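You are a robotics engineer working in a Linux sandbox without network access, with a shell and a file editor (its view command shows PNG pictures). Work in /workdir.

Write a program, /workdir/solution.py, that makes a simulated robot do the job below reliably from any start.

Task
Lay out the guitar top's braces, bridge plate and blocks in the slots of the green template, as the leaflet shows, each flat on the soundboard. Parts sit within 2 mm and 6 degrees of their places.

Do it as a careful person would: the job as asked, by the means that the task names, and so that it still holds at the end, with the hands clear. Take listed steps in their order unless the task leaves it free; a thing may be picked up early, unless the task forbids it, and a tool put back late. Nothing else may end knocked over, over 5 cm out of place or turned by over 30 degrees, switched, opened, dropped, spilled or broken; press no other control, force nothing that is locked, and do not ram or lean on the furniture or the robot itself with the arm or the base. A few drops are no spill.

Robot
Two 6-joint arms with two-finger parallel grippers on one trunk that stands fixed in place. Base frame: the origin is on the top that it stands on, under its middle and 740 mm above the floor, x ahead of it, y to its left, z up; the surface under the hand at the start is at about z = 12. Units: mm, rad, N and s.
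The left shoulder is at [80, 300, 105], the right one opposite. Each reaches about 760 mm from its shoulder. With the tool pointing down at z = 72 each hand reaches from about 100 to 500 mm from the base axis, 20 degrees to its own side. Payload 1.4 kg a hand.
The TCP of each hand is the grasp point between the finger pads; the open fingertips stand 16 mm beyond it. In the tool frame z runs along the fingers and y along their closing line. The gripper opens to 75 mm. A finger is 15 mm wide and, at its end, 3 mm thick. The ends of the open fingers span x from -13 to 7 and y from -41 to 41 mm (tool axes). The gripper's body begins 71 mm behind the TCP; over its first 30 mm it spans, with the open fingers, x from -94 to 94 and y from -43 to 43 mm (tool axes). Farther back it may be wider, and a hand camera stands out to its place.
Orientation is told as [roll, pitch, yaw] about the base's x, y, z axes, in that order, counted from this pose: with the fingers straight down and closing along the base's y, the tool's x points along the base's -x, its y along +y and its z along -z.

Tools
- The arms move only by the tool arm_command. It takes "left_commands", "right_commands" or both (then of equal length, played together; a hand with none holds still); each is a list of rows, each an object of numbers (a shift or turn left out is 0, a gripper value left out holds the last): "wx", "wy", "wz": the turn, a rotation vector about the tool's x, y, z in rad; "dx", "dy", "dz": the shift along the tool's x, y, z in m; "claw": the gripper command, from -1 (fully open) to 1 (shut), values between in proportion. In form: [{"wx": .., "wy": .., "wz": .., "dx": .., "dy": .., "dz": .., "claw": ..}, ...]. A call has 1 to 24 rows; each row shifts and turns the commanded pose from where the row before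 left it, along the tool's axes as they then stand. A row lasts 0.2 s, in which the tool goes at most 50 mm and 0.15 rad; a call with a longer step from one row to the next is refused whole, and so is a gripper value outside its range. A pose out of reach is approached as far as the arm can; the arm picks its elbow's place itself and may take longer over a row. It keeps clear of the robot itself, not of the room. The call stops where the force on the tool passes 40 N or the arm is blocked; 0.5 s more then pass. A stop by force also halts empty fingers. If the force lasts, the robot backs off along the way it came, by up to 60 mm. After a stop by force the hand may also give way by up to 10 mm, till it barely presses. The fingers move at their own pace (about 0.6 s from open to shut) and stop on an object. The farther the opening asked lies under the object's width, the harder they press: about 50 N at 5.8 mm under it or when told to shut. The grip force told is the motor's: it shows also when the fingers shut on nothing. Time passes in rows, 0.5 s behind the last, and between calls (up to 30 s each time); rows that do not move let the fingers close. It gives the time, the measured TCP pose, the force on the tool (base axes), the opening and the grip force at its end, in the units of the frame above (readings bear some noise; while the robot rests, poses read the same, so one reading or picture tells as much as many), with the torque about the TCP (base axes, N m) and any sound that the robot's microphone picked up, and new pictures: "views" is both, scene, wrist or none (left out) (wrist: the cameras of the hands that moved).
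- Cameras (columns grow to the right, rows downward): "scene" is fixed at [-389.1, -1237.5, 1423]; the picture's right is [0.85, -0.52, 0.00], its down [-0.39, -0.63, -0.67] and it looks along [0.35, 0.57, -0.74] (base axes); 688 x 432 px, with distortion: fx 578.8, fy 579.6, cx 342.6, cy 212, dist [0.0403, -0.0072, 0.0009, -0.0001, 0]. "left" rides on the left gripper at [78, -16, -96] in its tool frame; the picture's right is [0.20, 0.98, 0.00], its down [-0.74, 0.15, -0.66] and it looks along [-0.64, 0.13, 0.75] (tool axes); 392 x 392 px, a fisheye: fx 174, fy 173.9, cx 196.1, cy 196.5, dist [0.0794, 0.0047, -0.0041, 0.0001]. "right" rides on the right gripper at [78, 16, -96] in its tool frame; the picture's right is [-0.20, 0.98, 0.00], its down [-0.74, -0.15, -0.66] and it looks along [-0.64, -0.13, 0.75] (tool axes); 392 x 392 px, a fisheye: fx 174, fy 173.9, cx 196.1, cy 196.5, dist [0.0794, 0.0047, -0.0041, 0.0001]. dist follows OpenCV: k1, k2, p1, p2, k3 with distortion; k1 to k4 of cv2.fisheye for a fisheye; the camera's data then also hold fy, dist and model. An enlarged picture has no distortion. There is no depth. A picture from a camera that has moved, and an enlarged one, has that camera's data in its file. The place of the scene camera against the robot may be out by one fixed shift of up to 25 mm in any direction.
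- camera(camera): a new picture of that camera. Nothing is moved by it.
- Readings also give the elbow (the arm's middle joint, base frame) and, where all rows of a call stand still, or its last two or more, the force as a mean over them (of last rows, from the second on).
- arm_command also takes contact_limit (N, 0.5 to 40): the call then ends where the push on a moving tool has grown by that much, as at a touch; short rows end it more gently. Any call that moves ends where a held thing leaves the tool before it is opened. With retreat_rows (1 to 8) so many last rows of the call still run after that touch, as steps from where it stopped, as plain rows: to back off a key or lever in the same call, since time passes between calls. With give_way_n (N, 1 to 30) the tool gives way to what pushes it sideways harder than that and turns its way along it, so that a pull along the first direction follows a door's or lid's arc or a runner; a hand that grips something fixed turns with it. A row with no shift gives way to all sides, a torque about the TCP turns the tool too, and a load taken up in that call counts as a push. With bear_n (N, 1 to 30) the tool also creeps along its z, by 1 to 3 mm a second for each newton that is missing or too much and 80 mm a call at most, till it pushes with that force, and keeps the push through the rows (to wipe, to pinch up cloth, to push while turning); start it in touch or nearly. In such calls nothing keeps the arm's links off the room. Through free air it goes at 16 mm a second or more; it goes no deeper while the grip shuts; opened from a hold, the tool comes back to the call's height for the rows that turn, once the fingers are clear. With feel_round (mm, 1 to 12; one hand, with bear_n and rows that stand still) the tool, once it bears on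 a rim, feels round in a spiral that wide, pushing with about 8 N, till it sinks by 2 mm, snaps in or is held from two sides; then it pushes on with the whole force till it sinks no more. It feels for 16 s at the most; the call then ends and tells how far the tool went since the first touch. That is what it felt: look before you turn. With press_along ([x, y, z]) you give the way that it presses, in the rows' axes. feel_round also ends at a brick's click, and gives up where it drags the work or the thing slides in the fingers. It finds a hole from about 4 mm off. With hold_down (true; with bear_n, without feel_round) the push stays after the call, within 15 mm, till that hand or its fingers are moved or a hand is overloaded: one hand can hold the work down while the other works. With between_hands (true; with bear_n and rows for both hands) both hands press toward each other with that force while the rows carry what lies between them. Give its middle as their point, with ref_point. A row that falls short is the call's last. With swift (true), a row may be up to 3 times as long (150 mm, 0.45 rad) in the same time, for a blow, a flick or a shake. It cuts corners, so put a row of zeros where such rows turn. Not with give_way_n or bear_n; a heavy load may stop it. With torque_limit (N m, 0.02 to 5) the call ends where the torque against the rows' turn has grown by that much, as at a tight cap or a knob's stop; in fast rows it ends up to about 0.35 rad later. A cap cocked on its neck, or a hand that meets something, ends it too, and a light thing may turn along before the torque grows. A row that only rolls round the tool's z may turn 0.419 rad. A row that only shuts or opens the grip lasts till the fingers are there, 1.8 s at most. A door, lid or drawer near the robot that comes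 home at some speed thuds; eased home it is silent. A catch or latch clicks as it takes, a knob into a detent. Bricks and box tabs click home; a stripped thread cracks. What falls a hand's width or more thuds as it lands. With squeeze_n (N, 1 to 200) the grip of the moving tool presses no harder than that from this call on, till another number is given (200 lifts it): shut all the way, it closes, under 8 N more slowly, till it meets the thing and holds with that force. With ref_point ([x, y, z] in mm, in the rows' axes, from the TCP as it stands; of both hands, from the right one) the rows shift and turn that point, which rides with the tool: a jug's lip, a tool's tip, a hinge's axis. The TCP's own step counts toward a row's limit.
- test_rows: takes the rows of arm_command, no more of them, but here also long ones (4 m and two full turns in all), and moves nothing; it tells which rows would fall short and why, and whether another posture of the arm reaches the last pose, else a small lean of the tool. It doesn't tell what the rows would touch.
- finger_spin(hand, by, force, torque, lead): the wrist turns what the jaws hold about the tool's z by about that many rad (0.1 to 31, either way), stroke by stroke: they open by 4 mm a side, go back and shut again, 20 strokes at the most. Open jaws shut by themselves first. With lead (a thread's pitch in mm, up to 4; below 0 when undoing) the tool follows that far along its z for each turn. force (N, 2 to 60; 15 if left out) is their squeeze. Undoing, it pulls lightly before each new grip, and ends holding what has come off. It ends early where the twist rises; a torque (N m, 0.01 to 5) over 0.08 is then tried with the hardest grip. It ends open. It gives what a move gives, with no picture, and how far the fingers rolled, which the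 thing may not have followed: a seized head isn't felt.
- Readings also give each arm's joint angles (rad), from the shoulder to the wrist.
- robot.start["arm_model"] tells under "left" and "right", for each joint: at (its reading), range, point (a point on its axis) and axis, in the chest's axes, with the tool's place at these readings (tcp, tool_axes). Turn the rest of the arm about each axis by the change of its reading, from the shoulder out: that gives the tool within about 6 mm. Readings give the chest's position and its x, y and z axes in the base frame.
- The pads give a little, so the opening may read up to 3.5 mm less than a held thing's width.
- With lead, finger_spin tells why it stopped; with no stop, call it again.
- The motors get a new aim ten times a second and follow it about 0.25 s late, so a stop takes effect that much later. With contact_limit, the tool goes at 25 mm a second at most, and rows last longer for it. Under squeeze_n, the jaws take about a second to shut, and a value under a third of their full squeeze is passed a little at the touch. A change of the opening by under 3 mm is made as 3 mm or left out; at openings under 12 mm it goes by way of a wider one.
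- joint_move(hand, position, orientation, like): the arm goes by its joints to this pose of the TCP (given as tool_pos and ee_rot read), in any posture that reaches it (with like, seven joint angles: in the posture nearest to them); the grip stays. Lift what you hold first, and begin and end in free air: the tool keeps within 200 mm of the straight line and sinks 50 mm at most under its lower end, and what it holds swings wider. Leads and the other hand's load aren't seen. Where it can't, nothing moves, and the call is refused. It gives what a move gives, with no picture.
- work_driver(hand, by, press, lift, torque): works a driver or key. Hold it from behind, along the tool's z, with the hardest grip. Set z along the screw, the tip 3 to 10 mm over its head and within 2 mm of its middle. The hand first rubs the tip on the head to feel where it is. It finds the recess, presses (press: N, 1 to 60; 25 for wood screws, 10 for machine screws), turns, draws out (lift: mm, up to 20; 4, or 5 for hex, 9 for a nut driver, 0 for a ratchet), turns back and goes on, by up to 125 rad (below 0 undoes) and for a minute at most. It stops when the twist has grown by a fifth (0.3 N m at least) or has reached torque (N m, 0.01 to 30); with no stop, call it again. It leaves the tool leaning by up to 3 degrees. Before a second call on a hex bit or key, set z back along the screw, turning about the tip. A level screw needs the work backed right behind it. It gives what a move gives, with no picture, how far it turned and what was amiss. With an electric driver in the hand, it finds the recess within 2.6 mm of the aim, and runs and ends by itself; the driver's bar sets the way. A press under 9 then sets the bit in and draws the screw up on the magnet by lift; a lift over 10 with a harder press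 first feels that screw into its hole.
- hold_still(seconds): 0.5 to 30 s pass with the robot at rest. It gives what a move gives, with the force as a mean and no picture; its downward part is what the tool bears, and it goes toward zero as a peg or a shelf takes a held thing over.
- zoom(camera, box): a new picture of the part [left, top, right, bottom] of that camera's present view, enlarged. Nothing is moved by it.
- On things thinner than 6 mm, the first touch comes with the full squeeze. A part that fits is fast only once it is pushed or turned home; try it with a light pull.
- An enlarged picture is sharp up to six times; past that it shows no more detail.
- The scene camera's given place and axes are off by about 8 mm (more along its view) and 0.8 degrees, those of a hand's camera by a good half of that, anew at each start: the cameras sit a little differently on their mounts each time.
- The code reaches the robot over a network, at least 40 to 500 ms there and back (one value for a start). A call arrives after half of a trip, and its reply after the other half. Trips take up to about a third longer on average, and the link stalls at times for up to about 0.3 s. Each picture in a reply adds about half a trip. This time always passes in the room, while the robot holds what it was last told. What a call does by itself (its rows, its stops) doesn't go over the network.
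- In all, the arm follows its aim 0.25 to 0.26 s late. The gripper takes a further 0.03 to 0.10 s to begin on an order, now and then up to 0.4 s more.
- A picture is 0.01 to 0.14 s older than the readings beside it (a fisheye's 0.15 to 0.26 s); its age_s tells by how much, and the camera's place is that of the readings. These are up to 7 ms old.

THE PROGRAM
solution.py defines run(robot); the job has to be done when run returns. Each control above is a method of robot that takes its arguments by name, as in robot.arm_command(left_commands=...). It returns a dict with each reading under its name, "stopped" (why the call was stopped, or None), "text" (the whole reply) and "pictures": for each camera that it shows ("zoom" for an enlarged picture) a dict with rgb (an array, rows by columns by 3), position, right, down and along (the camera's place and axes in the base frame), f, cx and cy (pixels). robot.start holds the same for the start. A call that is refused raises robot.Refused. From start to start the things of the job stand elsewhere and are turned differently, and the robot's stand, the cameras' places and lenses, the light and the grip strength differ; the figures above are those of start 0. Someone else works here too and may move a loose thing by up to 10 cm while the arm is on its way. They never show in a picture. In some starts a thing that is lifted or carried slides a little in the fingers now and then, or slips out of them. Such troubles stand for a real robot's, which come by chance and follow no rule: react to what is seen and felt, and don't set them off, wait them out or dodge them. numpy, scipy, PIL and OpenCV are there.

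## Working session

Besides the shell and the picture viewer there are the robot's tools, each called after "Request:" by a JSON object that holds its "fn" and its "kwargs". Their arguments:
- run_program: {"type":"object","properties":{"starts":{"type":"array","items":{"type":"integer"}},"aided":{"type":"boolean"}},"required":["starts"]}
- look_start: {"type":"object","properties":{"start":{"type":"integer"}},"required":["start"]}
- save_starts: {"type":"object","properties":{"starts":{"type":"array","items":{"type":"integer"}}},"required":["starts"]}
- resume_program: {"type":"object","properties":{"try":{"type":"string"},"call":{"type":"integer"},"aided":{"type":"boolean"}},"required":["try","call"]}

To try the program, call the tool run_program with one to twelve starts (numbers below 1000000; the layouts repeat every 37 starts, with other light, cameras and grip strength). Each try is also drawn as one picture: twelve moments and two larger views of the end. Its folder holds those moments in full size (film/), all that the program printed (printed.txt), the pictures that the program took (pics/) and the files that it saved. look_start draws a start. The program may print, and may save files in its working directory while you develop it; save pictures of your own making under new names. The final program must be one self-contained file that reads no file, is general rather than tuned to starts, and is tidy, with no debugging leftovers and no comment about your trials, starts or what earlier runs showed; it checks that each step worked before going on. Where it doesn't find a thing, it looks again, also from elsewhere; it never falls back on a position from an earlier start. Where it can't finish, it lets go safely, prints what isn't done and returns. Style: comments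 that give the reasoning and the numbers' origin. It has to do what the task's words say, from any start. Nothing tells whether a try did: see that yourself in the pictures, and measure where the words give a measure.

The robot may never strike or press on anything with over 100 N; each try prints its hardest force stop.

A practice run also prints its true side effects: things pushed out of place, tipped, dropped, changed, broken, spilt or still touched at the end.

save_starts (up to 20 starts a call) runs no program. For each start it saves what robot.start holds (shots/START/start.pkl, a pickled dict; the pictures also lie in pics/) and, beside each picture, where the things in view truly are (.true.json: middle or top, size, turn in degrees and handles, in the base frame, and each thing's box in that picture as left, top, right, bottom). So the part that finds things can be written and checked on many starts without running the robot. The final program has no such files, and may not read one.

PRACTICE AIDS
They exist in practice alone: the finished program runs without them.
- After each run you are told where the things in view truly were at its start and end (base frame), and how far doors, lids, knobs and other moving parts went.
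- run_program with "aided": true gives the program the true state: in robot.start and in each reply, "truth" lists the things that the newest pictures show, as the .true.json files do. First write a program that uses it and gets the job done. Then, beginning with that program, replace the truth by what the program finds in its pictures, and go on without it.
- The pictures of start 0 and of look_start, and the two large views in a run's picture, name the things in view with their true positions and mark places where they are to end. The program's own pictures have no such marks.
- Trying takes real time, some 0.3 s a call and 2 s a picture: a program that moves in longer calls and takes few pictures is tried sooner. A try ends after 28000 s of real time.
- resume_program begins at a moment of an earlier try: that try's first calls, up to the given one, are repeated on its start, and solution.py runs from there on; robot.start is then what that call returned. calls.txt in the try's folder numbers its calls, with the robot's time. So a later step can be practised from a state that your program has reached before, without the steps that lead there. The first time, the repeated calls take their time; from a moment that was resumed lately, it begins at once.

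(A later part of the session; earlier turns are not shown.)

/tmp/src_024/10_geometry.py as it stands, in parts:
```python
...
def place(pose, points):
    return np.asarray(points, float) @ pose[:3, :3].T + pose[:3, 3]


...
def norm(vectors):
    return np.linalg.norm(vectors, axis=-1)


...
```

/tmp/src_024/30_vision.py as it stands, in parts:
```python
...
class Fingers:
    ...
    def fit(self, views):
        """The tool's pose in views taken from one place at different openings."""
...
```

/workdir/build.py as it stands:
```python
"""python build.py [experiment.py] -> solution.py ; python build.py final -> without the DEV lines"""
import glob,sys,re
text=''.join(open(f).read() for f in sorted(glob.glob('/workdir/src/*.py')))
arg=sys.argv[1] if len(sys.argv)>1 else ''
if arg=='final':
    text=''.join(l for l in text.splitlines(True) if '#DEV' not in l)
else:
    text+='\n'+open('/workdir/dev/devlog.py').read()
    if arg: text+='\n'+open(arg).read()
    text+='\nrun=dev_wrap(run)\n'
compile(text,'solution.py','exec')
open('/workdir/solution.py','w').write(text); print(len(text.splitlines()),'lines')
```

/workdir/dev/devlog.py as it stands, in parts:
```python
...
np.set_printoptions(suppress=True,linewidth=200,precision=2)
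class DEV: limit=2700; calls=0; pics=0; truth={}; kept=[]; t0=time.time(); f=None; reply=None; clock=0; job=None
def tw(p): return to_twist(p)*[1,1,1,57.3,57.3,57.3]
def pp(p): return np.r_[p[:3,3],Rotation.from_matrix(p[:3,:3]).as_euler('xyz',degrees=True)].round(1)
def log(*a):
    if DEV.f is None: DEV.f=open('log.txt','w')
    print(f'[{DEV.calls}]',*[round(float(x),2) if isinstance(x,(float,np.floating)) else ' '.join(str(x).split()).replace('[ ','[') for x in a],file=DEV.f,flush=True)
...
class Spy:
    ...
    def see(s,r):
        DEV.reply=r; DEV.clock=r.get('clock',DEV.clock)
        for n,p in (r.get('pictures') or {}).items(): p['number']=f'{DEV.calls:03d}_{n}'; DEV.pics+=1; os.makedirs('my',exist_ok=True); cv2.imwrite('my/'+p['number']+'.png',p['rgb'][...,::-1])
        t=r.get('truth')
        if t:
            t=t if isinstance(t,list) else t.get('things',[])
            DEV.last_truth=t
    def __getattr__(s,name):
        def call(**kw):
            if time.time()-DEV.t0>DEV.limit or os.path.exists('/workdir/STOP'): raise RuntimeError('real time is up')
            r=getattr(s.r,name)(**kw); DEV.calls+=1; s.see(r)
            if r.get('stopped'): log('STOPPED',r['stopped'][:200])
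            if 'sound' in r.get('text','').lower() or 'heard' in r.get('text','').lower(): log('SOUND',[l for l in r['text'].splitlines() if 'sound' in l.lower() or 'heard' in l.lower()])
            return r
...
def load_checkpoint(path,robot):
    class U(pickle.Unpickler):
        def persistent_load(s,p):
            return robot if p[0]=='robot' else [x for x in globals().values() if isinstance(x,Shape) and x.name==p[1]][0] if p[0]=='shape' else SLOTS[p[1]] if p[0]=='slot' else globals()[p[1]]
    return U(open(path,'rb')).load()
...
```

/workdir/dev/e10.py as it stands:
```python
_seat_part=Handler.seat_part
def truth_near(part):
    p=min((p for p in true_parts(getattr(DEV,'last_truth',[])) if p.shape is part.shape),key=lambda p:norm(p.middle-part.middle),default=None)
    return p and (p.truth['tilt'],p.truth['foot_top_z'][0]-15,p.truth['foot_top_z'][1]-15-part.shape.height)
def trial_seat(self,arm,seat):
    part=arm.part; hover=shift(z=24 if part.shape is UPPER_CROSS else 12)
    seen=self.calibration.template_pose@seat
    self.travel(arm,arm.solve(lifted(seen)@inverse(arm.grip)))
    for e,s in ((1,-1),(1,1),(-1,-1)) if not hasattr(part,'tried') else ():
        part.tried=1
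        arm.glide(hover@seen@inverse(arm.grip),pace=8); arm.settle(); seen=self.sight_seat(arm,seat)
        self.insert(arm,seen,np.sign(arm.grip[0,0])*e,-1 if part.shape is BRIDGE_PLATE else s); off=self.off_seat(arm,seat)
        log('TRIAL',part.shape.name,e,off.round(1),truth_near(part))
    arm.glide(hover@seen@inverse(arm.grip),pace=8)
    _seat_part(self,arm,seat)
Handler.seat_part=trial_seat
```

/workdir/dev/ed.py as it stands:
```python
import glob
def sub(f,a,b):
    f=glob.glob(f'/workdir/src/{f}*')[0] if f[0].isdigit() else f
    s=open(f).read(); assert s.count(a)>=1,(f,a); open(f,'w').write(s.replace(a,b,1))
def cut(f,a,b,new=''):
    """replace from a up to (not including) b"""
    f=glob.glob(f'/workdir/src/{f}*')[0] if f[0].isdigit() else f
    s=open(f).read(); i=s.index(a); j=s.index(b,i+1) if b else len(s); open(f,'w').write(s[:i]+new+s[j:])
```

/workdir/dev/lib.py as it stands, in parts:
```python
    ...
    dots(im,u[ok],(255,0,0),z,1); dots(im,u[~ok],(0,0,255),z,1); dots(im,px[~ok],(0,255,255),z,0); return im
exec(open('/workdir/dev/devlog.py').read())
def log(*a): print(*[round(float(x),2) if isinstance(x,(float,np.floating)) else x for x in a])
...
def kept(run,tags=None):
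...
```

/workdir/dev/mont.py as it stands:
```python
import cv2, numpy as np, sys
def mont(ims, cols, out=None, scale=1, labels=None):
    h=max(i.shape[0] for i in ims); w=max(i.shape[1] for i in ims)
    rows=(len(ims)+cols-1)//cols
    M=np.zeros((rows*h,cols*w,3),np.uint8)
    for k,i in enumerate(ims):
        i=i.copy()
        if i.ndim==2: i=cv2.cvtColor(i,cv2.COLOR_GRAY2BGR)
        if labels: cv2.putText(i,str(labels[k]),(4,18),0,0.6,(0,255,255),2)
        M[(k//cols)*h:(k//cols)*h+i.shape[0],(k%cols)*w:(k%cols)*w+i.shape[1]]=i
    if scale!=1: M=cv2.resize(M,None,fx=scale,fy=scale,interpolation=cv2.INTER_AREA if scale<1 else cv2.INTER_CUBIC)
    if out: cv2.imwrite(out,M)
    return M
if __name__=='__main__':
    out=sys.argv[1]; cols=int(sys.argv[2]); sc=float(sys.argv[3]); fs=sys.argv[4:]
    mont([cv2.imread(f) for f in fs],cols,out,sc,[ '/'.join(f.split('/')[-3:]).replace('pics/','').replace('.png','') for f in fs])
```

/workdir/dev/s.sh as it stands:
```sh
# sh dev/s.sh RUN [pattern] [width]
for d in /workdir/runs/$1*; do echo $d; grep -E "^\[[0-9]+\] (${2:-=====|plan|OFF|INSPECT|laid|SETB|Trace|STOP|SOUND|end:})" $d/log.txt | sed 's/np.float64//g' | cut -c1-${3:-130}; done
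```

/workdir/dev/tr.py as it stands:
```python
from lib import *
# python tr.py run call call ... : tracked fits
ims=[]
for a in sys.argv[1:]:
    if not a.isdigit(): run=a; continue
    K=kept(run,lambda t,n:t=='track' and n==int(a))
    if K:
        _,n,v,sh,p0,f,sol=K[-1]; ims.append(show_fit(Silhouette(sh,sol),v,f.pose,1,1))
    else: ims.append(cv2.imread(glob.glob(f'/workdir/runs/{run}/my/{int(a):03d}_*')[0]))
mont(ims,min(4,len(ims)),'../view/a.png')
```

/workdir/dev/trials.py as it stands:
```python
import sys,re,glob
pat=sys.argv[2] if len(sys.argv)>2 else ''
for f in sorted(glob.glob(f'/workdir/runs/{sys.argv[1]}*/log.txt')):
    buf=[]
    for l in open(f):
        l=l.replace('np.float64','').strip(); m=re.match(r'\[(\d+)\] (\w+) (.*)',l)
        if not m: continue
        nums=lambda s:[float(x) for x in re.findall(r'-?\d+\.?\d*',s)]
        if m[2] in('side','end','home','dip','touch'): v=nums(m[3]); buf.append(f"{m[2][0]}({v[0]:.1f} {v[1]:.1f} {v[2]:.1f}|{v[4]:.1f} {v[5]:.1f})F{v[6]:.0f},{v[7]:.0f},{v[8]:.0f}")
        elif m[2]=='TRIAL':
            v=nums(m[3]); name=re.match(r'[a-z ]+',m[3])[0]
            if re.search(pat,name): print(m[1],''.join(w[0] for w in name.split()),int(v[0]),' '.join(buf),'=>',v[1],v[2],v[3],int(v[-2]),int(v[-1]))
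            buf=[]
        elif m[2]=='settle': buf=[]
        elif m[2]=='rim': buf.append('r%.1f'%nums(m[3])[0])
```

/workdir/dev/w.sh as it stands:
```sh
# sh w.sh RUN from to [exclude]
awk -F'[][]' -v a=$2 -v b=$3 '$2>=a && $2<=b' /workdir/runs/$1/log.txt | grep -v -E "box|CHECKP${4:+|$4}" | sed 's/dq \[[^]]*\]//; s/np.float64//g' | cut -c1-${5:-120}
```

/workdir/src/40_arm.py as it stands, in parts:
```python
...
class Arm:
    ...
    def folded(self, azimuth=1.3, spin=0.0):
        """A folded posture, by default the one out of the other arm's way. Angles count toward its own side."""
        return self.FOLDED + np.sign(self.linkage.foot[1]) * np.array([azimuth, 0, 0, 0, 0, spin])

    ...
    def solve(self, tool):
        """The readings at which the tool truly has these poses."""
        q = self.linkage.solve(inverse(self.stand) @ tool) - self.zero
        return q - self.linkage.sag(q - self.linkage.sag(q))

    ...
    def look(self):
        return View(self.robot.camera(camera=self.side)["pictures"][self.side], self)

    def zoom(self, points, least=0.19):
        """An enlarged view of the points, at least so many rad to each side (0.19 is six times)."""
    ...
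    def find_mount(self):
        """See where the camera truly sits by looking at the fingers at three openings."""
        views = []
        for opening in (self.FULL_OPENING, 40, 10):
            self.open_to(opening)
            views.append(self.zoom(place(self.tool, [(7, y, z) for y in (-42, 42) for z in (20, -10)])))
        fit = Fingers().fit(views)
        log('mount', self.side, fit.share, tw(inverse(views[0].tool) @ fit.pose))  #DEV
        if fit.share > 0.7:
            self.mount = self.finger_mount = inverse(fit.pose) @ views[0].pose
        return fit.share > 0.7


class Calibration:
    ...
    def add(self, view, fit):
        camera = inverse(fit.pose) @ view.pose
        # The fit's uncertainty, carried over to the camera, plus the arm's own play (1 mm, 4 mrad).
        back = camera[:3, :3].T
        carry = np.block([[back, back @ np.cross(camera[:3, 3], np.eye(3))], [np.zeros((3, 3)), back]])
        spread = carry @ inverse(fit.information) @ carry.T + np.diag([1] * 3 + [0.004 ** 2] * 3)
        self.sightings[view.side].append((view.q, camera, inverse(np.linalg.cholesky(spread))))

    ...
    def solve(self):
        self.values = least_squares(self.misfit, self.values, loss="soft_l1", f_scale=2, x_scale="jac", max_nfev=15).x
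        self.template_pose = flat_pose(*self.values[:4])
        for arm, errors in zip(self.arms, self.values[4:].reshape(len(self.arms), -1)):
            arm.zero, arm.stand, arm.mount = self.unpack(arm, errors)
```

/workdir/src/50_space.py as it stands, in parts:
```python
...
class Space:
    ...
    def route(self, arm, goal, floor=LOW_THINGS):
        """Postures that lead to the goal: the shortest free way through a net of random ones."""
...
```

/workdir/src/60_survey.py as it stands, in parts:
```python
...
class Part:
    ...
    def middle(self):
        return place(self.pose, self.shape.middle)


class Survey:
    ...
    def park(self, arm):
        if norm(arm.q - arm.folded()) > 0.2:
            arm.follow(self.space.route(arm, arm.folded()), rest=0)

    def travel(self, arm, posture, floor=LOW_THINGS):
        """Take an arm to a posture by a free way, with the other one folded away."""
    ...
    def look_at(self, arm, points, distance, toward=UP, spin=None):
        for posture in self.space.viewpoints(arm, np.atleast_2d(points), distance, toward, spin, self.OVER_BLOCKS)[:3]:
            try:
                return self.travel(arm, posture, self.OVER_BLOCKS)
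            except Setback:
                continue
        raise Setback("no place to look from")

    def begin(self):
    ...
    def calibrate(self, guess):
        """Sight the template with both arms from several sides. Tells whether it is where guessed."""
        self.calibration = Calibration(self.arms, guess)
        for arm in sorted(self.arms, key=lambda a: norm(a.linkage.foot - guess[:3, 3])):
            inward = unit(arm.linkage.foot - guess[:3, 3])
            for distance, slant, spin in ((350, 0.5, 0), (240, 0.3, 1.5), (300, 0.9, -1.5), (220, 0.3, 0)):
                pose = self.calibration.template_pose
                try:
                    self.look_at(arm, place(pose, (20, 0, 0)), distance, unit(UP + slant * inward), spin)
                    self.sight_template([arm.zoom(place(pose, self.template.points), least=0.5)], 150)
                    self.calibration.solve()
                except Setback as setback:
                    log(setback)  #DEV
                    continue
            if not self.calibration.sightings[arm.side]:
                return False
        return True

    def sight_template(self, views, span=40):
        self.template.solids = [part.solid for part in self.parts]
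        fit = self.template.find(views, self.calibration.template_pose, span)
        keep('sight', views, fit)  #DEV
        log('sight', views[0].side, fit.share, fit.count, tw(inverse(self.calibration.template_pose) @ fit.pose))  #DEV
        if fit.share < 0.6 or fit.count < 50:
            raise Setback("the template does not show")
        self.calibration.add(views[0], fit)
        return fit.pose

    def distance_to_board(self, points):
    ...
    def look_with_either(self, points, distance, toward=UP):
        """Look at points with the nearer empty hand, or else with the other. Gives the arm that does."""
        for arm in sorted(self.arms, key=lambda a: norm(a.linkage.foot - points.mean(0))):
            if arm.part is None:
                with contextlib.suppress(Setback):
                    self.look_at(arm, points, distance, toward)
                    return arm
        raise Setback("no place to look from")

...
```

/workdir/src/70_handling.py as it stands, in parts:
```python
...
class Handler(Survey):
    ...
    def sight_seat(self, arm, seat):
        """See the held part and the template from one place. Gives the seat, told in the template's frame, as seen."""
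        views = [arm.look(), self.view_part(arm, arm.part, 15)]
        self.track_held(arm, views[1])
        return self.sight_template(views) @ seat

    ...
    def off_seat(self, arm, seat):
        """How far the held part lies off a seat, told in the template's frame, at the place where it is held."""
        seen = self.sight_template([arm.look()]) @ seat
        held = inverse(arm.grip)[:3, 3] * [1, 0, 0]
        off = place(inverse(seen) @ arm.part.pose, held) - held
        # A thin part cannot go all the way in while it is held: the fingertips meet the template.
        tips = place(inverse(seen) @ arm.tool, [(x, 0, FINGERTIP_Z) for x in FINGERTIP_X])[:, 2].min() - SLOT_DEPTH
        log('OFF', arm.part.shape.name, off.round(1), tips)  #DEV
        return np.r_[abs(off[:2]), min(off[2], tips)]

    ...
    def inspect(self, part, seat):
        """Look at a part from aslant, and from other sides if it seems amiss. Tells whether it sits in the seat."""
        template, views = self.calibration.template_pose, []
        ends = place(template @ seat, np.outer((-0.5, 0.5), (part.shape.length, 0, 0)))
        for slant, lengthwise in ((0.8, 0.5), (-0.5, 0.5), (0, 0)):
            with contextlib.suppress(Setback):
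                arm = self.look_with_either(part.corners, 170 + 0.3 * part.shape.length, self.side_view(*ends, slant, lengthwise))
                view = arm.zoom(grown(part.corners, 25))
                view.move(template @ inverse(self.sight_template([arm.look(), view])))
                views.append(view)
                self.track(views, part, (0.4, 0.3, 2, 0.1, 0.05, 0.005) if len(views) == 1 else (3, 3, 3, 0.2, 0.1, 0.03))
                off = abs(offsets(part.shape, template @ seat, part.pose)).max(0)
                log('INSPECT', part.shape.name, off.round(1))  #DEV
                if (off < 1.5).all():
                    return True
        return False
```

```bash
cd /workdir; cat > /tmp/p2.py <<'E'
from ed import *
sub('60','''                    self.sight_template([arm.zoom(place(pose, self.template.points), least=0.5)], 150)
                    self.calibration.solve()
                except Setback as setback:
                    log(setback)  #DEV
                    continue
''','''                    view = arm.zoom(place(pose, self.template.points), least=0.5)
                    self.calibration.add(view, self.sight_template([view], 150))
                    self.calibration.solve()
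''')
sub('60','''                try:
                    self.look_at(arm, place(pose''','''                with contextlib.suppress(Setback):
                    self.look_at(arm, place(pose''')
sub('60','''            try:
                return self.travel(arm, posture, self.OVER_BLOCKS)
            except Setback:
                continue
''','''            with contextlib.suppress(Setback):
                return self.travel(arm, posture, self.OVER_BLOCKS)
''')
sub('60','''        self.calibration.add(views[0], fit)
        return fit.pose
''','''        return fit
''')
sub('70','self.sight_template(views) @ seat','self.sight_template(views).pose @ seat')
sub('70','self.sight_template([arm.look()]) @ seat','self.sight_template([arm.look()]).pose @ seat')
sub('70','self.sight_template([arm.look(), view])','self.sight_template([arm.look(), view]).pose')
E
PYTHONPATH=dev python /tmp/p2.py; python build.py dev/e10.py
```

```text
1989 lines
```

Request:
{"fn": "run_program", "kwargs": {"starts": [11,18], "aided": true}}

```text
start 11: the program ran to its end; ended at 2136 s after 4975 calls; force stops 0; side effects: none; picture: runs/025_start11/film.png
truly, at the start (base frame, mm): lower cross brace middle [215.0, -31.0, 8.0], turned -172.0 degrees; upper cross brace middle [348.0, -519.0, 8.0], turned 1.0 degrees; transverse bar middle [340.0, 201.0, 8.0], turned 10.0 degrees; flat brace middle [223.0, 67.0, 3.0], turned 6.0 degrees; long tone bar middle [165.0, -386.0, 7.0], turned -101.0 degrees; short tone bar middle [203.0, -613.0, 7.0], turned 126.0 degrees; long finger brace middle [224.0, 139.0, 6.0], turned -18.0 degrees; short finger brace middle [384.0, 99.0, 6.0], turned 65.0 degrees; long finger brace middle [330.0, -663.0, 6.0], turned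 -135.0 degrees; short finger brace middle [305.0, -764.0, 6.0], turned 97.0 degrees; bridge plate middle [421.0, -597.0, 10.0], turned -4.0 degrees; neck block middle [433.0, 25.0, 29.0], turned -147.0 degrees; end block middle [437.0, 116.0, 33.0], turned -47.0 degrees; pickup cover middle [429.0, 340.0, 12.0], turned -95.0 degrees; maple spacer middle [359.0, 285.0, 5.0], turned -87.0 degrees; pole piece middle [299.0, 315.0, 19.0], turned -90.0 degrees
truly, at the end (base frame, mm): lower cross brace middle [215.0, -31.0, 8.0], turned -172.0 degrees; upper cross brace middle [348.0, -519.0, 8.0], turned 1.0 degrees; transverse bar middle [340.0, 201.0, 8.0], turned 10.0 degrees; flat brace middle [223.0, 67.0, 3.0], turned 6.0 degrees; long tone bar middle [165.0, -386.0, 7.0], turned -101.0 degrees; short tone bar middle [203.0, -613.0, 7.0], turned 126.0 degrees; long finger brace middle [224.0, 139.0, 6.0], turned -18.0 degrees; short finger brace middle [384.0, 99.0, 6.0], turned 65.0 degrees; long finger brace middle [330.0, -663.0, 6.0], turned -135.0 degrees; short finger brace middle [305.0, -764.0, 6.0], turned 97.0 degrees; bridge plate middle [421.0, -597.0, 10.0], turned -4.0 degrees; neck block middle [433.0, 25.0, 29.0], turned -147.0 degrees; end block middle [437.0, 116.0, 33.0], turned -47.0 degrees; wound coil middle [394.0, 695.0, 6.0], turned -86.0 degrees; wound coil middle [334.0, 695.0, 6.0], turned -94.0 degrees; leaflet middle [588.0, 530.0, 133.0], turned -90.0 degrees
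_at
    return self.travel(arm, posture, self.OVER_BLOCKS)
           ~~~~~~~~~~~^^^^^^^^^^^^^^^^^^^^^^^^^^^^^^^^
  File "solution.py", line 1280, in travel
    self.park(other)
    ~~~~~~~~~^^^^^^^
  File "solution.py", line 1274, in park
    arm.follow(self.space.route(arm, arm.folded()), rest=0)
    ~~~~~~~~~~^^^^^^^^^^^^^^^^^^^^^^^^^^^^^^^^^^^^^^^^^^^^^
  File "solution.py", line 868, in follow
    self.send([*aims, *[aims[-1]] * rest])
    ~~~~~~~~~^^^^^^^^^^^^^^^^^^^^^^^^^^^^^
  File "solution.py", line 838, in send
    reply = self.robot.arm_command(**{f"{self.side}_commands": rows}, **options)
  File "solution.py", line 1914, in call
    if time.time()-DEV.t0>DEV.limit or os.path.exists('/workdir/STOP'): raise RuntimeError('real time is up')
                                                                        ^^^^^^^^^^^^^^^^^^^^^^^^^^^^^^^^^^^^^
RuntimeError: real time is up

start 18: the program ran to its end; ended at 1831 s after 822 calls; force stops 0; side effects: none; picture: runs/025_start18/film.png
truly, at the start (base frame, mm): lower cross brace middle [460.0, 72.0, 8.0], turned 172.0 degrees; upper cross brace middle [184.0, -536.0, 8.0], turned 110.0 degrees; transverse bar middle [579.0, 232.0, 8.0], turned -20.0 degrees; flat brace middle [269.0, 136.0, 3.0], turned 15.0 degrees; long tone bar middle [363.0, -615.0, 7.0], turned 24.0 degrees; short tone bar middle [584.0, -475.0, 7.0], turned 27.0 degrees; short finger brace middle [152.0, 32.0, 6.0], turned -10.0 degrees; long finger brace middle [317.0, -522.0, 6.0], turned -178.0 degrees; short finger brace middle [262.0, -420.0, 6.0], turned -95.0 degrees; bridge plate middle [419.0, -497.0, 10.0], turned 0.0 degrees; neck block middle [294.0, 318.0, 29.0], turned 4.0 degrees;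 end block middle [422.0, 245.0, 33.0], turned -41.0 degrees; maple spacer middle [359.0, 385.0, 5.0], turned -87.0 degrees; pole piece middle [299.0, 375.0, 19.0], turned -90.0 degrees; pickup cover middle [429.0, 440.0, 12.0], turned -95.0 degrees; pole piece middle [299.0, 415.0, 19.0], turned -90.0 degrees
truly, at the end (base frame, mm): lower cross brace middle [460.0, 72.0, 8.0], turned 172.0 degrees; upper cross brace middle [184.0, -536.0, 8.0], turned 110.0 degrees; transverse bar middle [579.0, 232.0, 8.0], turned -20.0 degrees; flat brace middle [354.0, 7.0, 18.0], turned 0.0 degrees; long tone bar middle [363.0, -615.0, 7.0], turned 24.0 degrees; short tone bar middle [584.0, -475.0, 7.0], turned 27.0 degrees; short finger brace middle [152.0, 32.0, 6.0], turned -10.0 degrees; long finger brace middle [317.0, -522.0, 6.0], turned -178.0 degrees; short finger brace middle [262.0, -420.0, 6.0], turned -95.0 degrees; bridge plate middle [354.0, -189.0, 17.0], turned -90.0 degrees; neck block middle [294.0, 318.0, 29.0], turned 4.0 degrees; end block middle [422.0, 245.0, 33.0], turned -41.0 degrees; pole piece middle [254.0, 455.0, 19.0], turned -90.0 degrees; pole piece middle [254.0, 495.0, 19.0], turned -90.0 degrees; pole piece middle [254.0, 415.0, 19.0], turned -90.0 degrees; pole piece middle [254.0, 375.0, 19.0], turned -90.0 degrees
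)
         ~~^^^^^^^^^^^^
  File "solution.py", line 1881, in run
    job.fill(slot)
    ~~~~~~~~^^^^^^
  File "solution.py", line 1857, in fill
    self.advance(part, slot)
    ~~~~~~~~~~~~^^^^^^^^^^^^
  File "solution.py", line 1808, in advance
    self.pick(arm, part, grasp)
    ~~~~~~~~~^^^^^^^^^^^^^^^^^^
  File "solution.py", line 1595, in pick
    tool = part.pose @ grasp.tool if shape.height > LOW_THINGS else self.feel_floor(arm, part, grasp)
                                                                    ~~~~~~~~~~~~~~~^^^^^^^^^^^^^^^^^^
  File "solution.py", line 1572, in feel_floor
    floors = [self.floor_under(tip, margin) for tip in fingertips for margin in (-3, 9)] + [STAND_HEIGHT] * served
                                                                                           ~~~~~~~~~~~~~~~^~~~~~~~
TypeError: can't multiply sequence by non-int of type 'numpy.bool'
```

```bash
cd /workdir; grep -c . runs/025_start11/log.txt; grep -n -m5 -E "stop|STOP" runs/025_start11/log.txt | cut -c1-250;  sh dev/w.sh 025_start11 0 60 "glide" 150 | head -50; python dev/trials.py 025 | cut -c1-200; sh dev/s.sh 025_start18 "=====|plan|OFF|INSPECT|laid|SETB|floor|end:" | head -70
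```

```text
1635
1634:[128] Traceback (most recent call last): File "solution.py", line 1924, in wrapped try: fn(Spy(robot)) ~~^^^^^^^^^^^^ File "solution.py", line 1881, in run job.fill(slot) ~~~~~~~~^^^^^^ File "solution.py", line 1854, in fill self.search(near) ~~
[6] mount left 0.99 [-4.55 1.81 3.9 -0.36 -0.33 -0.36]
[13] mount right 0.98 [5.27 -0.23 -8.72 0.49 -0.28 -0.16]
[39] sight right 0.79 501 [4.21 -43.04 -3.22 0.17 0.88 -0.91]
[42] sight right 0.89 695 [2.51 4.42 2.45 -0.2 -0.67 -0.19]
[45] sight right 0.88 724 [1.77 0.29 0.81 -0.06 -0.1 -0.24]
[47] sight right 0.85 490 [0.82 -0.71 0.01 0.2 -0.05 0.22]
[51] sight left 0.12 76 [-41.93 -9.26 1.53 -4. -2.66 -1.86]
[53] sight left 0.93 952 [-7.93 -9.75 -14.38 -2.82 0.56 -2.22]
[56] sight left 0.93 445 [-6.03 6.59 -6.33 0.68 2.68 -0.23]
[58] sight left 0.93 245 [-1.36 1.05 -2.58 -0.18 0.3 0.19]
352 fb 1 r3.8 s(-2.5 -0.1 -0.2|1.1 18.8)F3,-7,1 e(-0.8 0.5 -4.5|-0.0 18.2)F-5,3,2 h(-0.7 -0.3 0.4|-0.5 0.7)F-4,3,9 => 0.5 0.0 1.0 0 1
366 fb 1 r2.9 s(-3.7 1.4 -1.9|3.3 16.9)F-3,-6,0 e(0.5 -0.2 -4.2|0.2 18.7)F-5,-3,1 h(0.7 -0.0 0.7|-0.5 0.7)F4,3,6 => 0.4 0.1 1.0 0 2
378 fb -1 r3.6 s(-5.5 2.4 -0.4|3.9 19.7)F-5,-8,-0 e(-0.2 -0.4 -3.4|-0.1 20.1)F-9,-6,-1 h(-0.6 0.5 0.6|-0.1 0.8)F3,3,8 => 0.5 0.0 1.0 0 2
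489 bp 1 r3.4 s(-3.1 0.1 -1.0|2.0 14.7)F-5,-3,3 e(-0.4 -0.8 -4.2|-1.4 14.6)F-6,-1,3 h(0.3 -0.2 1.7|-0.4 2.2)F-5,-2,14 => 0.2 0.4 0.9 0 5
501 bp 1 r4.1 s(-4.6 1.8 -0.6|3.2 15.0)F-5,-3,1 e(-0.1 0.1 -2.9|-0.2 15.3)F-5,-1,2 h(-0.1 0.1 1.7|-0.1 1.5)F2,1,11 => 0.2 0.2 0.8 -1 6
514 bp -1 r2.6 s(-0.5 2.6 -0.7|2.6 14.1)F4,-5,3 e(0.8 2.2 -1.4|2.5 16.5)F-7,0,2 h(0.1 0.1 2.5|0.5 1.9)F-2,1,15 => 0.7 0.2 0.8 -1 7
/workdir/runs/025_start18
[289] ===== 0 flat brace
[290] plan relay flat brace inf 3.1 left False 0.0 [280. 130. 0. 0. 0. 21.9]
[306] floor at 2.34 part 1.19 [0.0, 0.0, 0.0, 0.0, 8.0]
[317] laid True [-0.9 0.1 1. 0.1 0.1 0.1]
[320] ===== 0 flat brace
[324] plan direct flat brace 0.06 left [1.6 0. 20. 180. -8. 180. ]
[334] floor at 1.54 part 1.17 [0.0, 0.0, 0.0, 0.0]
[352] OFF flat brace [0.5 -0. 1. ] 0.96
[366] OFF flat brace [-0.4 -0.1 1.8] 0.97
[378] OFF flat brace [-0.5 0. 1.8] 0.96
[393] OFF flat brace [-0.5 0. 1.5] 0.98
[399] INSPECT flat brace [0.1 1.4 2.4]
[402] INSPECT flat brace [0.5 1.5 2.8]
[405] ===== 0 flat brace
[406] plan relay flat brace inf 3.45 left False 0.09 [430. 160. 0. 0. 0. -23.4]
[416] floor at 23.61 part 16.38 [(18.9800190194731), (18.9800190194731), (18.9800190194731), (18.9800190194731), 8.0]
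[419] SETBACK the fingers missed the flat brace
[419] ===== 0 flat brace
[424] ===== 0 flat brace
[424] ===== 0 flat brace
[424] ===== 0 flat brace
[424] ===== 0 flat brace
[424] ===== 0 flat brace
[424] ===== 0 flat brace
[424] ===== 0 flat brace
[424] ===== 0 flat brace
[424] ===== 1 bridge plate
[425] plan relay bridge plate inf 3.21 right False 0.0 [330. -440. 0. 0. 0. 31.8]
[445] floor at 1.99 part 9.44 [0.0, 0.0, 0.0, 0.0, 8.0]
[455] laid True [-0.1 -0.6 4.3 -0.2 -0.2 0.1]
[458] ===== 1 bridge plate
[462] plan direct bridge plate 0.0 right [1. 0. 18. 180. 0. 180.]
[471] floor at 2.08 part 1.95 [0.0, 0.0, 0.0, 0.0]
[489] OFF bridge plate [0.2 0.4 3.4] 0.92
[501] OFF bridge plate [0.2 -0.2 3. ] 0.84
[514] OFF bridge plate [0.7 -0.2 4.4] 0.78
[529] OFF bridge plate [0.1 0.1 3.9] 1.18
[535] INSPECT bridge plate [0.1 0.1 1.7]
[538] INSPECT bridge plate [0.2 0.4 1.6]
[541] INSPECT bridge plate [0.5 0.5 1.7]
[541] ===== 1 bridge plate
[542] plan relay bridge plate inf 3.49 right False 0.0 [340. -430. 0. 0. 0. 24.4]
[555] floor at 20.07 part 17.04 [(18.980019122421997), (18.980019122421997), (18.980019122421997), (18.980019122421997), 8.0]
[558] SETBACK the fingers missed the bridge plate
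[558] ===== 1 bridge plate
[787] ===== 1 bridge plate
[810] ===== 1 bridge plate
[810] ===== 1 bridge plate
[810] ===== 1 bridge plate
[810] ===== 1 bridge plate
[810] ===== 1 bridge plate
[810] ===== 1 bridge plate
[810] ===== 1 bridge plate
[810] ===== 2 lower cross brace
[811] plan relay lower cross brace inf 4.87 right True 1.01 [350. -440. 0. 0. 0. -160.5]
[822] end: pics 307 clock 1830.4 real 1267.82 cpu 222.53
```

```bash
cd /workdir; sed -n '127,131p' runs/025_start11/calls.txt | cut -c1-400; sh dev/w.sh 025_start11 120 128 "glide" 150 | head -14; sh dev/w.sh 025_start18 393 405 "glide" 150;  sh dev/w.sh 025_start18 529 541 "glide" 150; cd dev; rm -f ../view/a.png; python tr.py 025_start18 399 402 405 535 538 541
```

```text
127 430.0 s arm_command
128 739.8 s arm_command
[123] explore [640. 670. 0.]
[126] explore [720. 290. 0.]
[126] explore [730. 150. 0.]
[126] explore [50. 120. 0.]
[126] explore [720. -90. 0.]
[126] explore [60. -760. 0.]
[126] explore [50. 400. 0.]
[126] explore [710. 570. 0.]
[126] explore [700. -580. 0.]
[126] explore [50. -30. 0.]
[126] explore [520. 840. 0.]
[126] explore [50. 260. 0.]
[126] explore [50. -610. 0.]
[126] explore [740. 400. 0.]
[393] sight left 0.94 364 [0. -0.83 0.42 -0.2 -0.23 -0.1 ]
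[393] OFF flat brace [-0.5 0. 1.5] 0.98
[399] sight left 0.79 581 [-1.78 0.45 -0.41 0.2 0.17 0.17]
[399] track flat brace 0.55 28 [-0.1 -0.1 1. 10.5 0.1 -0. ] z 15.97
[399] INSPECT flat brace [0.1 1.4 2.4]
[402] sight left 0.9 433 [1.93 -1.6 1.63 0.07 -0.26 -0.21]
[402] track flat brace 0.58 60 [-0.5 0.2 0.1 2. -0.1 0. ] z 16.12
[402] INSPECT flat brace [0.5 1.5 2.8]
[405] sight left 0.88 477 [1.27 -0.36 1.99 0.33 -0.28 -0.19]
[405] track flat brace 0.49 66 [-0.1 -0.5 -0.6 -11. -0. -0. ] z 15.42
[405] ===== 0 flat brace
[529] sight right 0.91 415 [-0.26 -1.41 -0.61 -0.27 0.01 -0. ]
[529] OFF bridge plate [0.1 0.1 3.9] 1.18
[535] sight right 0.72 709 [2. 0.47 -0.14 -0.01 -0.33 -0.1 ]
[535] track bridge plate 0.96 45 [-0.1 0. 1. -0.9 0.4 0. ] z 16.02
[535] INSPECT bridge plate [0.1 0.1 1.7]
[538] sight right 0.77 648 [-1.69 -1.76 -0.16 -0.41 0.28 -0.06]
[538] track bridge plate 0.9 80 [0.2 0.1 -0. -0. -0.1 -0.2] z 15.97
[538] INSPECT bridge plate [0.2 0.4 1.6]
[541] sight right 0.88 756 [-1.11 -1.25 1.3 -0.57 0.31 -0.13]
[541] track bridge plate 0.82 128 [0.3 -0.1 0. 0.2 0.2 -0.2] z 15.97
[541] INSPECT bridge plate [0.5 0.5 1.7]
[541] ===== 1 bridge plate
```

View /workdir/view/a.png

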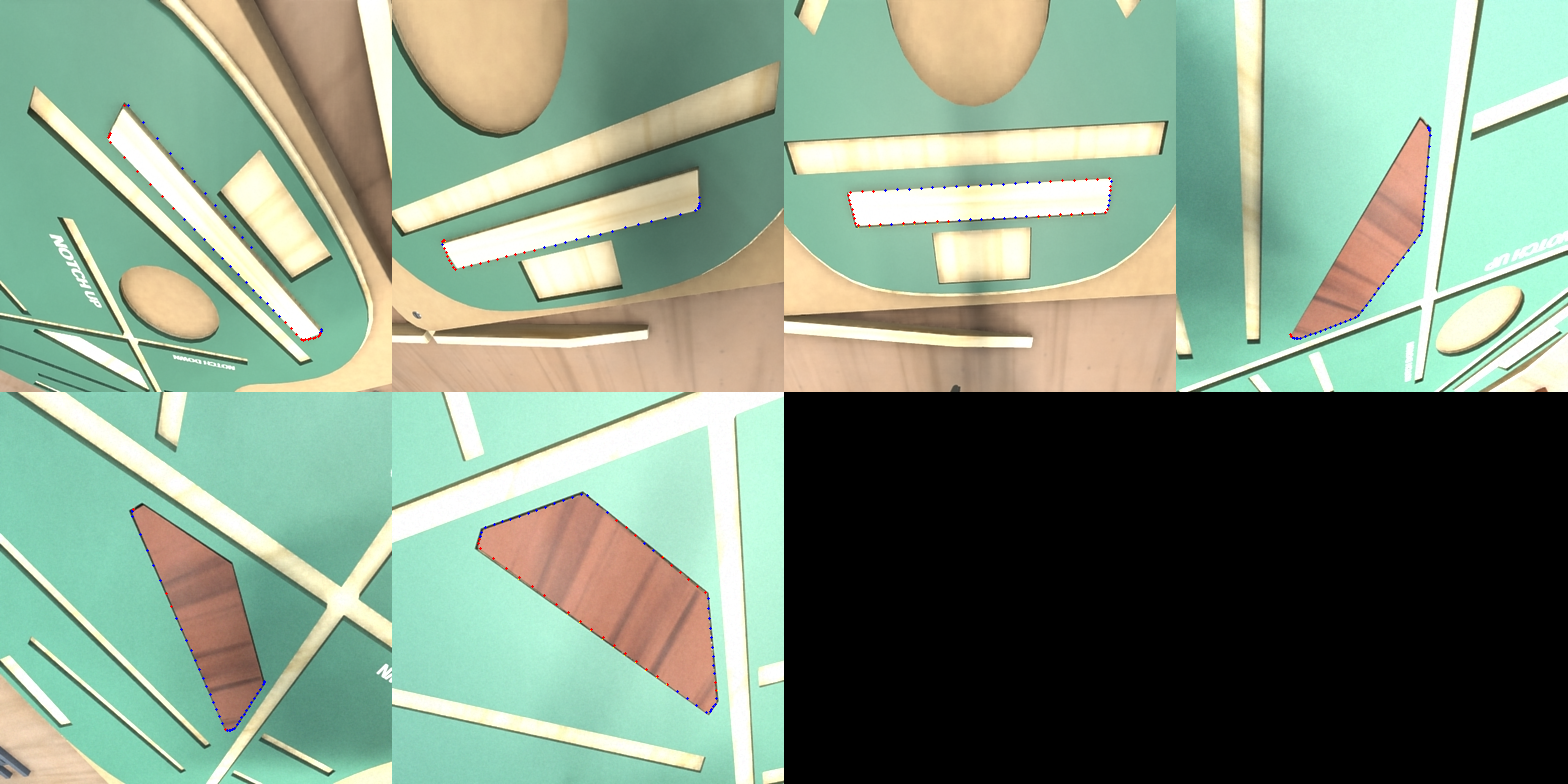

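```bash
cd /workdir/dev; cat > t22.py <<'E'
from lib import *
K=kept('025_start11',lambda t,n:t=='send' and n>=118)
for _,n,side,aim0,aim,q,aims,F,text in K:
    print(n,side,'aim',aim,'q',q,len(aims)); 
print(K[-3][-1][:600])
E
python t22.py; ls ../runs/025_start11; tail -3 ../runs/025_start11/calls.txt; wc -l ../runs/025_start11/calls.txt; sh w.sh 025_start11 126 128 "explore|=====" | uniq -c | head -20; grep -c FOUND ../runs/025_start11/log.txt;  sh w.sh 025_start11 58 126 "explore|=====|glide|settle" 200 | head -40
```

```text
118 left aim [ 1.27  0.6   0.76  1.6   0.19 -1.81] q [ 1.27  0.59  0.76  1.61  0.18 -1.82] 11
120 left aim [ 1.25  0.79  0.57  1.03 -0.42 -1.17] q [ 1.25  0.78  0.58  1.03 -0.41 -1.18] 13
122 left aim [ 1.04  0.63  0.71  1.6  -0.44 -1.67] q [ 1.04  0.63  0.71  1.59 -0.44 -1.66] 11
124 left aim [ 1.01  0.78  0.84  0.92 -0.66  1.04] q [ 1.01  0.78  0.84  0.92 -0.65  1.04] 24
125 left aim [ 1.01  0.78  0.84  0.92 -0.66  1.04] q [ 1.01  0.78  0.84  0.92 -0.65  1.04] 1
127 left aim [ 1.01  0.78  0.84  0.92 -0.66  1.04] q [ 1.01  0.78  0.84  0.91 -0.65  1.04] 1
128 left aim [ 1.01  0.78  0.84  0.92 -0.66  1.04] q [ 1.01  0.78  0.84  0.91 -0.66  1.05] 1
clock: 214.1
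left_tool_pos: [458.6, 691.7, 116.9]
left_ee_rot: [-0.845, 0.138, 1.778]
left_ft_force: [-1.4, -2.8, 0.8]
left_mean force: [-2.69, -2.98, 0.91]
left_torque: [0.03, 0.06, -0.02]
left_width: 9.9
left_grip_force: 0.2
left_joint angles: [-1.012, 0.778, 0.0, 1.08, 0.679, 0.925, 1.037]
left_elbow: [169.0, 474.1, 292.8]
right_tool_pos: [107.5, -468.9, 290.0]
right_ee_rot: [-0.005, -0.665, -1.3]
right_ft_force: [-0.1, -0.3, -0.3]
right_mean force: [0.14, 0.06, -0.05]
right_torque: [0.0, -0.09, -0.01]
right_width: 9.9
right_grip_force: 0.1
right_joint angles: [-1.286, -0.552, 0.0, 1.588, 1
calls.txt
cp
film
film.png
kept.pkl
log.txt
my
pics
printed.txt
solution.py
start.pkl
126 214.2 s camera
127 430.0 s arm_command
128 739.8 s arm_command
128 ../runs/025_start11/calls.txt
      1 [126] FOUND long tone bar [-2. -2. 4.] 180 [0.5 0.1]
      1 [126] FOUND upper cross brace [-1. -1. 2.] -1 [-0.5 0.1]
      1 [126] FOUND bridge plate [-2. -5. 4.] 0 [-0.3 0.5]
      1 [126] FOUND long finger brace [-5. -5. 4.] 180 [-0.7 0.3]
      1 [126] FOUND short tone bar [-3. -4. 5.] 180 [-0.7 0. ]
      1 [126] FOUND short finger brace [-4. -5. 6.] 1 [0.3 0.3]
      1 [126] FOUND lower cross brace [2. 2. 1.] -1 [-0.1 -0.2]
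      1 [126] FOUND flat brace [2. 0. -1.] -1 [2.9 -0.1]
      1 [126] FOUND long finger brace [2. -0. 0.] 180 [-0.1 0.1]
      1 [126] FOUND transverse bar [4. 1. -0.] -1 [0.1 0.2]
      1 [126] FOUND short finger brace [2. -0. -0.] 180 [0.5 -0.2]
      1 [126] FOUND end block [4. -0. -0.] 0 [-0.2 -0.3]
      1 [127] plan relay flat brace inf 3.1 left False 0.0 [260. 50. 0. 0. 0. -16.]
      1 [127] SETBACK no place to look from
      1 [128] plan relay bridge plate inf 3.38 right False 0.02 [310. -620. 0. 0. 0. 42.6]
      1 [128] SETBACK no place to look from
      1 [128] Traceback (most recent call last): File "solution.py", line 1924, in wrapped try: fn(Spy(robot)) ~~^^^^^^^^^^^^ Fi
      1 [128] end: pics 69 clock 739.8 real 2700.28 cpu 1551.08
12
[58] sight left 0.93 245 [-1.36 1.05 -2.58 -0.18 0.3 0.19]
[63] recognise pale [162. -390. 7.] 171 [('long tone bar', 1.5, 0.77, [3.6, 0.5]), ('transverse bar', 2.75, 0.49, [-5.2, 0.3]), ('long tone bar', 4.27, 0.31, [5.2, 89.9])]
[66] recognise pale [307. -522. 7.] 277 [('lower cross brace', 1.07, 0.89, [2.1, 0.5]), ('lower cross brace', 3.49, 0.49, [3.6, 90.4])]
[67] notch [0. -0. -0.01 0.88] [346.6 -520.4 2.1 0.5 -0.1 -179.6]
[70] recognise red [416. -605. 20.] 106 [('bridge plate', 1.23, 0.89, [12.0, -0.3]), ('bridge plate', 1.26, 0.9, [12.0, -0.4])]
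[73] recognise pale [325. -669. 7.] 59 [('long finger brace', 0.19, 1.0, [3.9, -0.7]), ('maple spacer', 2.19, 0.72, [0.6, 90.1]), ('maple spacer', 2.35, 0.62, [-4.6, -0.1])]
[76] recognise pale [188. -599. 7.] 134 [('short tone bar', 0.57, 0.96, [5.4, -0.7]), ('flat brace', 1.82, 0.71, [-9.1, -29.4]), ('flat brace', 2.64, 0.54, [8.1, -38.2])]
[79] recognise pale [304. -769. 7.] 41 [('short finger brace', 0.22, 1.0, [6.4, 0.3]), ('short finger brace', 2.38, 0.71, [9.1, 90.0]), ('long finger brace', 2.99, 0.47, [4.4, 0.5])]
[84] recognise pale [190. -31. 7.] 278 [('lower cross brace', 1.83, 0.68, [1.1, 0.1]), ('lower cross brace', 4.51, 0.26, [2.6, 90.4])]
[85] notch [-0.01 0.42 -0.03 0. ] [217.4 -29.3 1.1 0.1 0.2 7.4]
[89] recognise pale [210. 69. 7.] 139 [('flat brace', 1.34, 0.81, [-0.6, 2.9]), ('flat brace', 1.39, 0.8, [-0.6, 3.2])]
[92] recognise pale [224. 139. 7.] 58 [('long finger brace', 0.16, 1.0, [0.2, -0.1]), ('maple spacer', 1.86, 0.66, [-7.2, -0.1]), ('maple spacer', 2.25, 0.72, [-3.5, 89.9])]
[95] recognise pale [327. 199. 7.] 186 [('transverse bar', 0.23, 1.0, [-0.4, 0.1]), ('transverse bar', 2.7, 0.63, [-0.2, 90.0])]
[98] recognise pale [361. 284. 7.] 60 [('maple spacer', 0.3, 1.0, [-0.1, 0.0])]
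[101] recognise pale [361. 386. 7.] 60 [('maple spacer', 0.34, 0.98, [0.1, -0.1])]
[104] recognise pale [434. 347. 7.] 101 []
[107] recognise pale [386. 100. 7.] 40 [('short finger brace', 0.49, 0.94, [-0.1, 0.5]), ('short finger brace', 2.83, 0.65, [1.8, 90.4])]
[110] recognise red [442. 108. 20.] 92 [('end block', 0.24, 1.0, [-0.1, -0.2]), ('neck block', 2.93, 0.45, [-1.3, -0.1])]
[113] recognise red [334. 533. 20.] 101 []
[126] FOUND long tone bar [-2. -2. 4.] 180 [0.5 0.1]
[126] FOUND upper cross brace [-1. -1. 2.] -1 [-0.5 0.1]
[126] FOUND bridge plate [-2. -5. 4.] 0 [-0.3 0.5]
[126] FOUND long finger brace [-5. -5. 4.] 180 [-0.7 0.3]
[126] FOUND short tone bar [-3. -4. 5.] 180 [-0.7 0. ]
[126] FOUND short finger brace [-4. -5. 6.] 1 [0.3 0.3]
[126] FOUND lower cross brace [2. 2. 1.] -1 [-0.1 -0.2]
[126] FOUND flat brace [2. 0. -1.] -1 [2.9 -0.1]
[126] FOUND long finger brace [2. -0. 0.] 180 [-0.1 0.1]
[126] FOUND transverse bar [4. 1. -0.] -1 [0.1 0.2]
[126] FOUND short finger brace [2. -0. -0.] 180 [0.5 -0.2]
[126] FOUND end block [4. -0. -0.] 0 [-0.2 -0.3]
```

```bash
cd /workdir; cat > /tmp/p3.py <<'E'
from ed import *
sub('dev/devlog.py','''            r=getattr(s.r,name)(**kw); DEV.calls+=1; s.see(r)''','''            try: r=getattr(s.r,name)(**kw)
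            except s.Refused as e:
                DEV.refused+=1; log('REFUSED',str(e)[:300])
                if DEV.refused>12: raise RuntimeError('too many refusals')
                raise
            DEV.calls+=1; s.see(r)''')
sub('dev/devlog.py','class DEV: limit=2700;','class DEV: refused=0; limit=2700;')
E
PYTHONPATH=dev python /tmp/p3.py; cd dev; cat > t22.py <<'E'
from lib import *
class R(FakeRobot):
    def arm_command(s,**kw):
        rows=np.array([[r[k] for k in ("dx","dy","dz","wx","wy","wz")] for r in kw['left_commands']])
        print(norm(rows[:,:3])*1000,np.round(norm(rows[:,3:])*1000)); raise SystemExit
job=load_checkpoint('/workdir/runs/025_start11/cp/127.pkl',R(None))[0]
a=job.arms[0]; print(job.space.route(a,a.folded()), pp(job.calibration.template_pose))
print([(p.wood,p.middle.round(),round(p.area)) for p in job.patches]); print([(p.wood,p.middle.round()) for p in job.examined if p.wood=='red'])
job.park(a)
E
python t22.py
```

```text
[[ 1.3  -0.55  1.35  1.68  0.    0.  ]] [ 355.  -230.5   18.9    0.     0.   -90.2]
[('red', array([346., 523.,  20.]), 6395), ('red', array([444.,  19.,  20.]), 3833), ('red', array([447.,  22.,  20.]), 3252), ('red', array([442.,  36.,  20.]), 4580), ('red', array([341., 507.,  20.]), 2991), ('red', array([439.,  33.,  20.]), 3233), ('red', array([441.,  32.,  20.]), 4945), ('red', array([443.,  66.,  20.]), 6421), ('red', array([438.,  61.,  20.]), 5139), ('red', array([447.,  37.,  20.]), 4485), ('red', array([456.,  18.,  20.]), 5636), ('red', array([340., 527.,  20.]), 3496), ('red', array([432.,  29.,  20.]), 1935), ('red', array([456., 106.,  20.]), 4386), ('red', array([434.,  27.,  20.]), 1720), ('red', array([437.,  67.,  20.]), 5823), ('red', array([336., 531.,  20.]), 6184), ('red', array([377., 675.,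  20.]), 700), ('red', array([338., 540.,  20.]), 5781), ('red', array([377., 696.,  20.]), 631), ('red', array([316., 725.,  20.]), 555), ('red', array([368., 710.,  20.]), 878), ('red', array([377., 700.,  20.]), 583), ('red', array([336., 541.,  20.]), 4503)]
[('red', array([ 417., -587.,   20.])), ('red', array([456., 106.,  20.])), ('red', array([346., 523.,  20.])), ('red', array([377., 675.,  20.])), ('red', array([316., 725.,  20.]))]
[447.91   0.     0.  ] [1143.    0.    0.]
```

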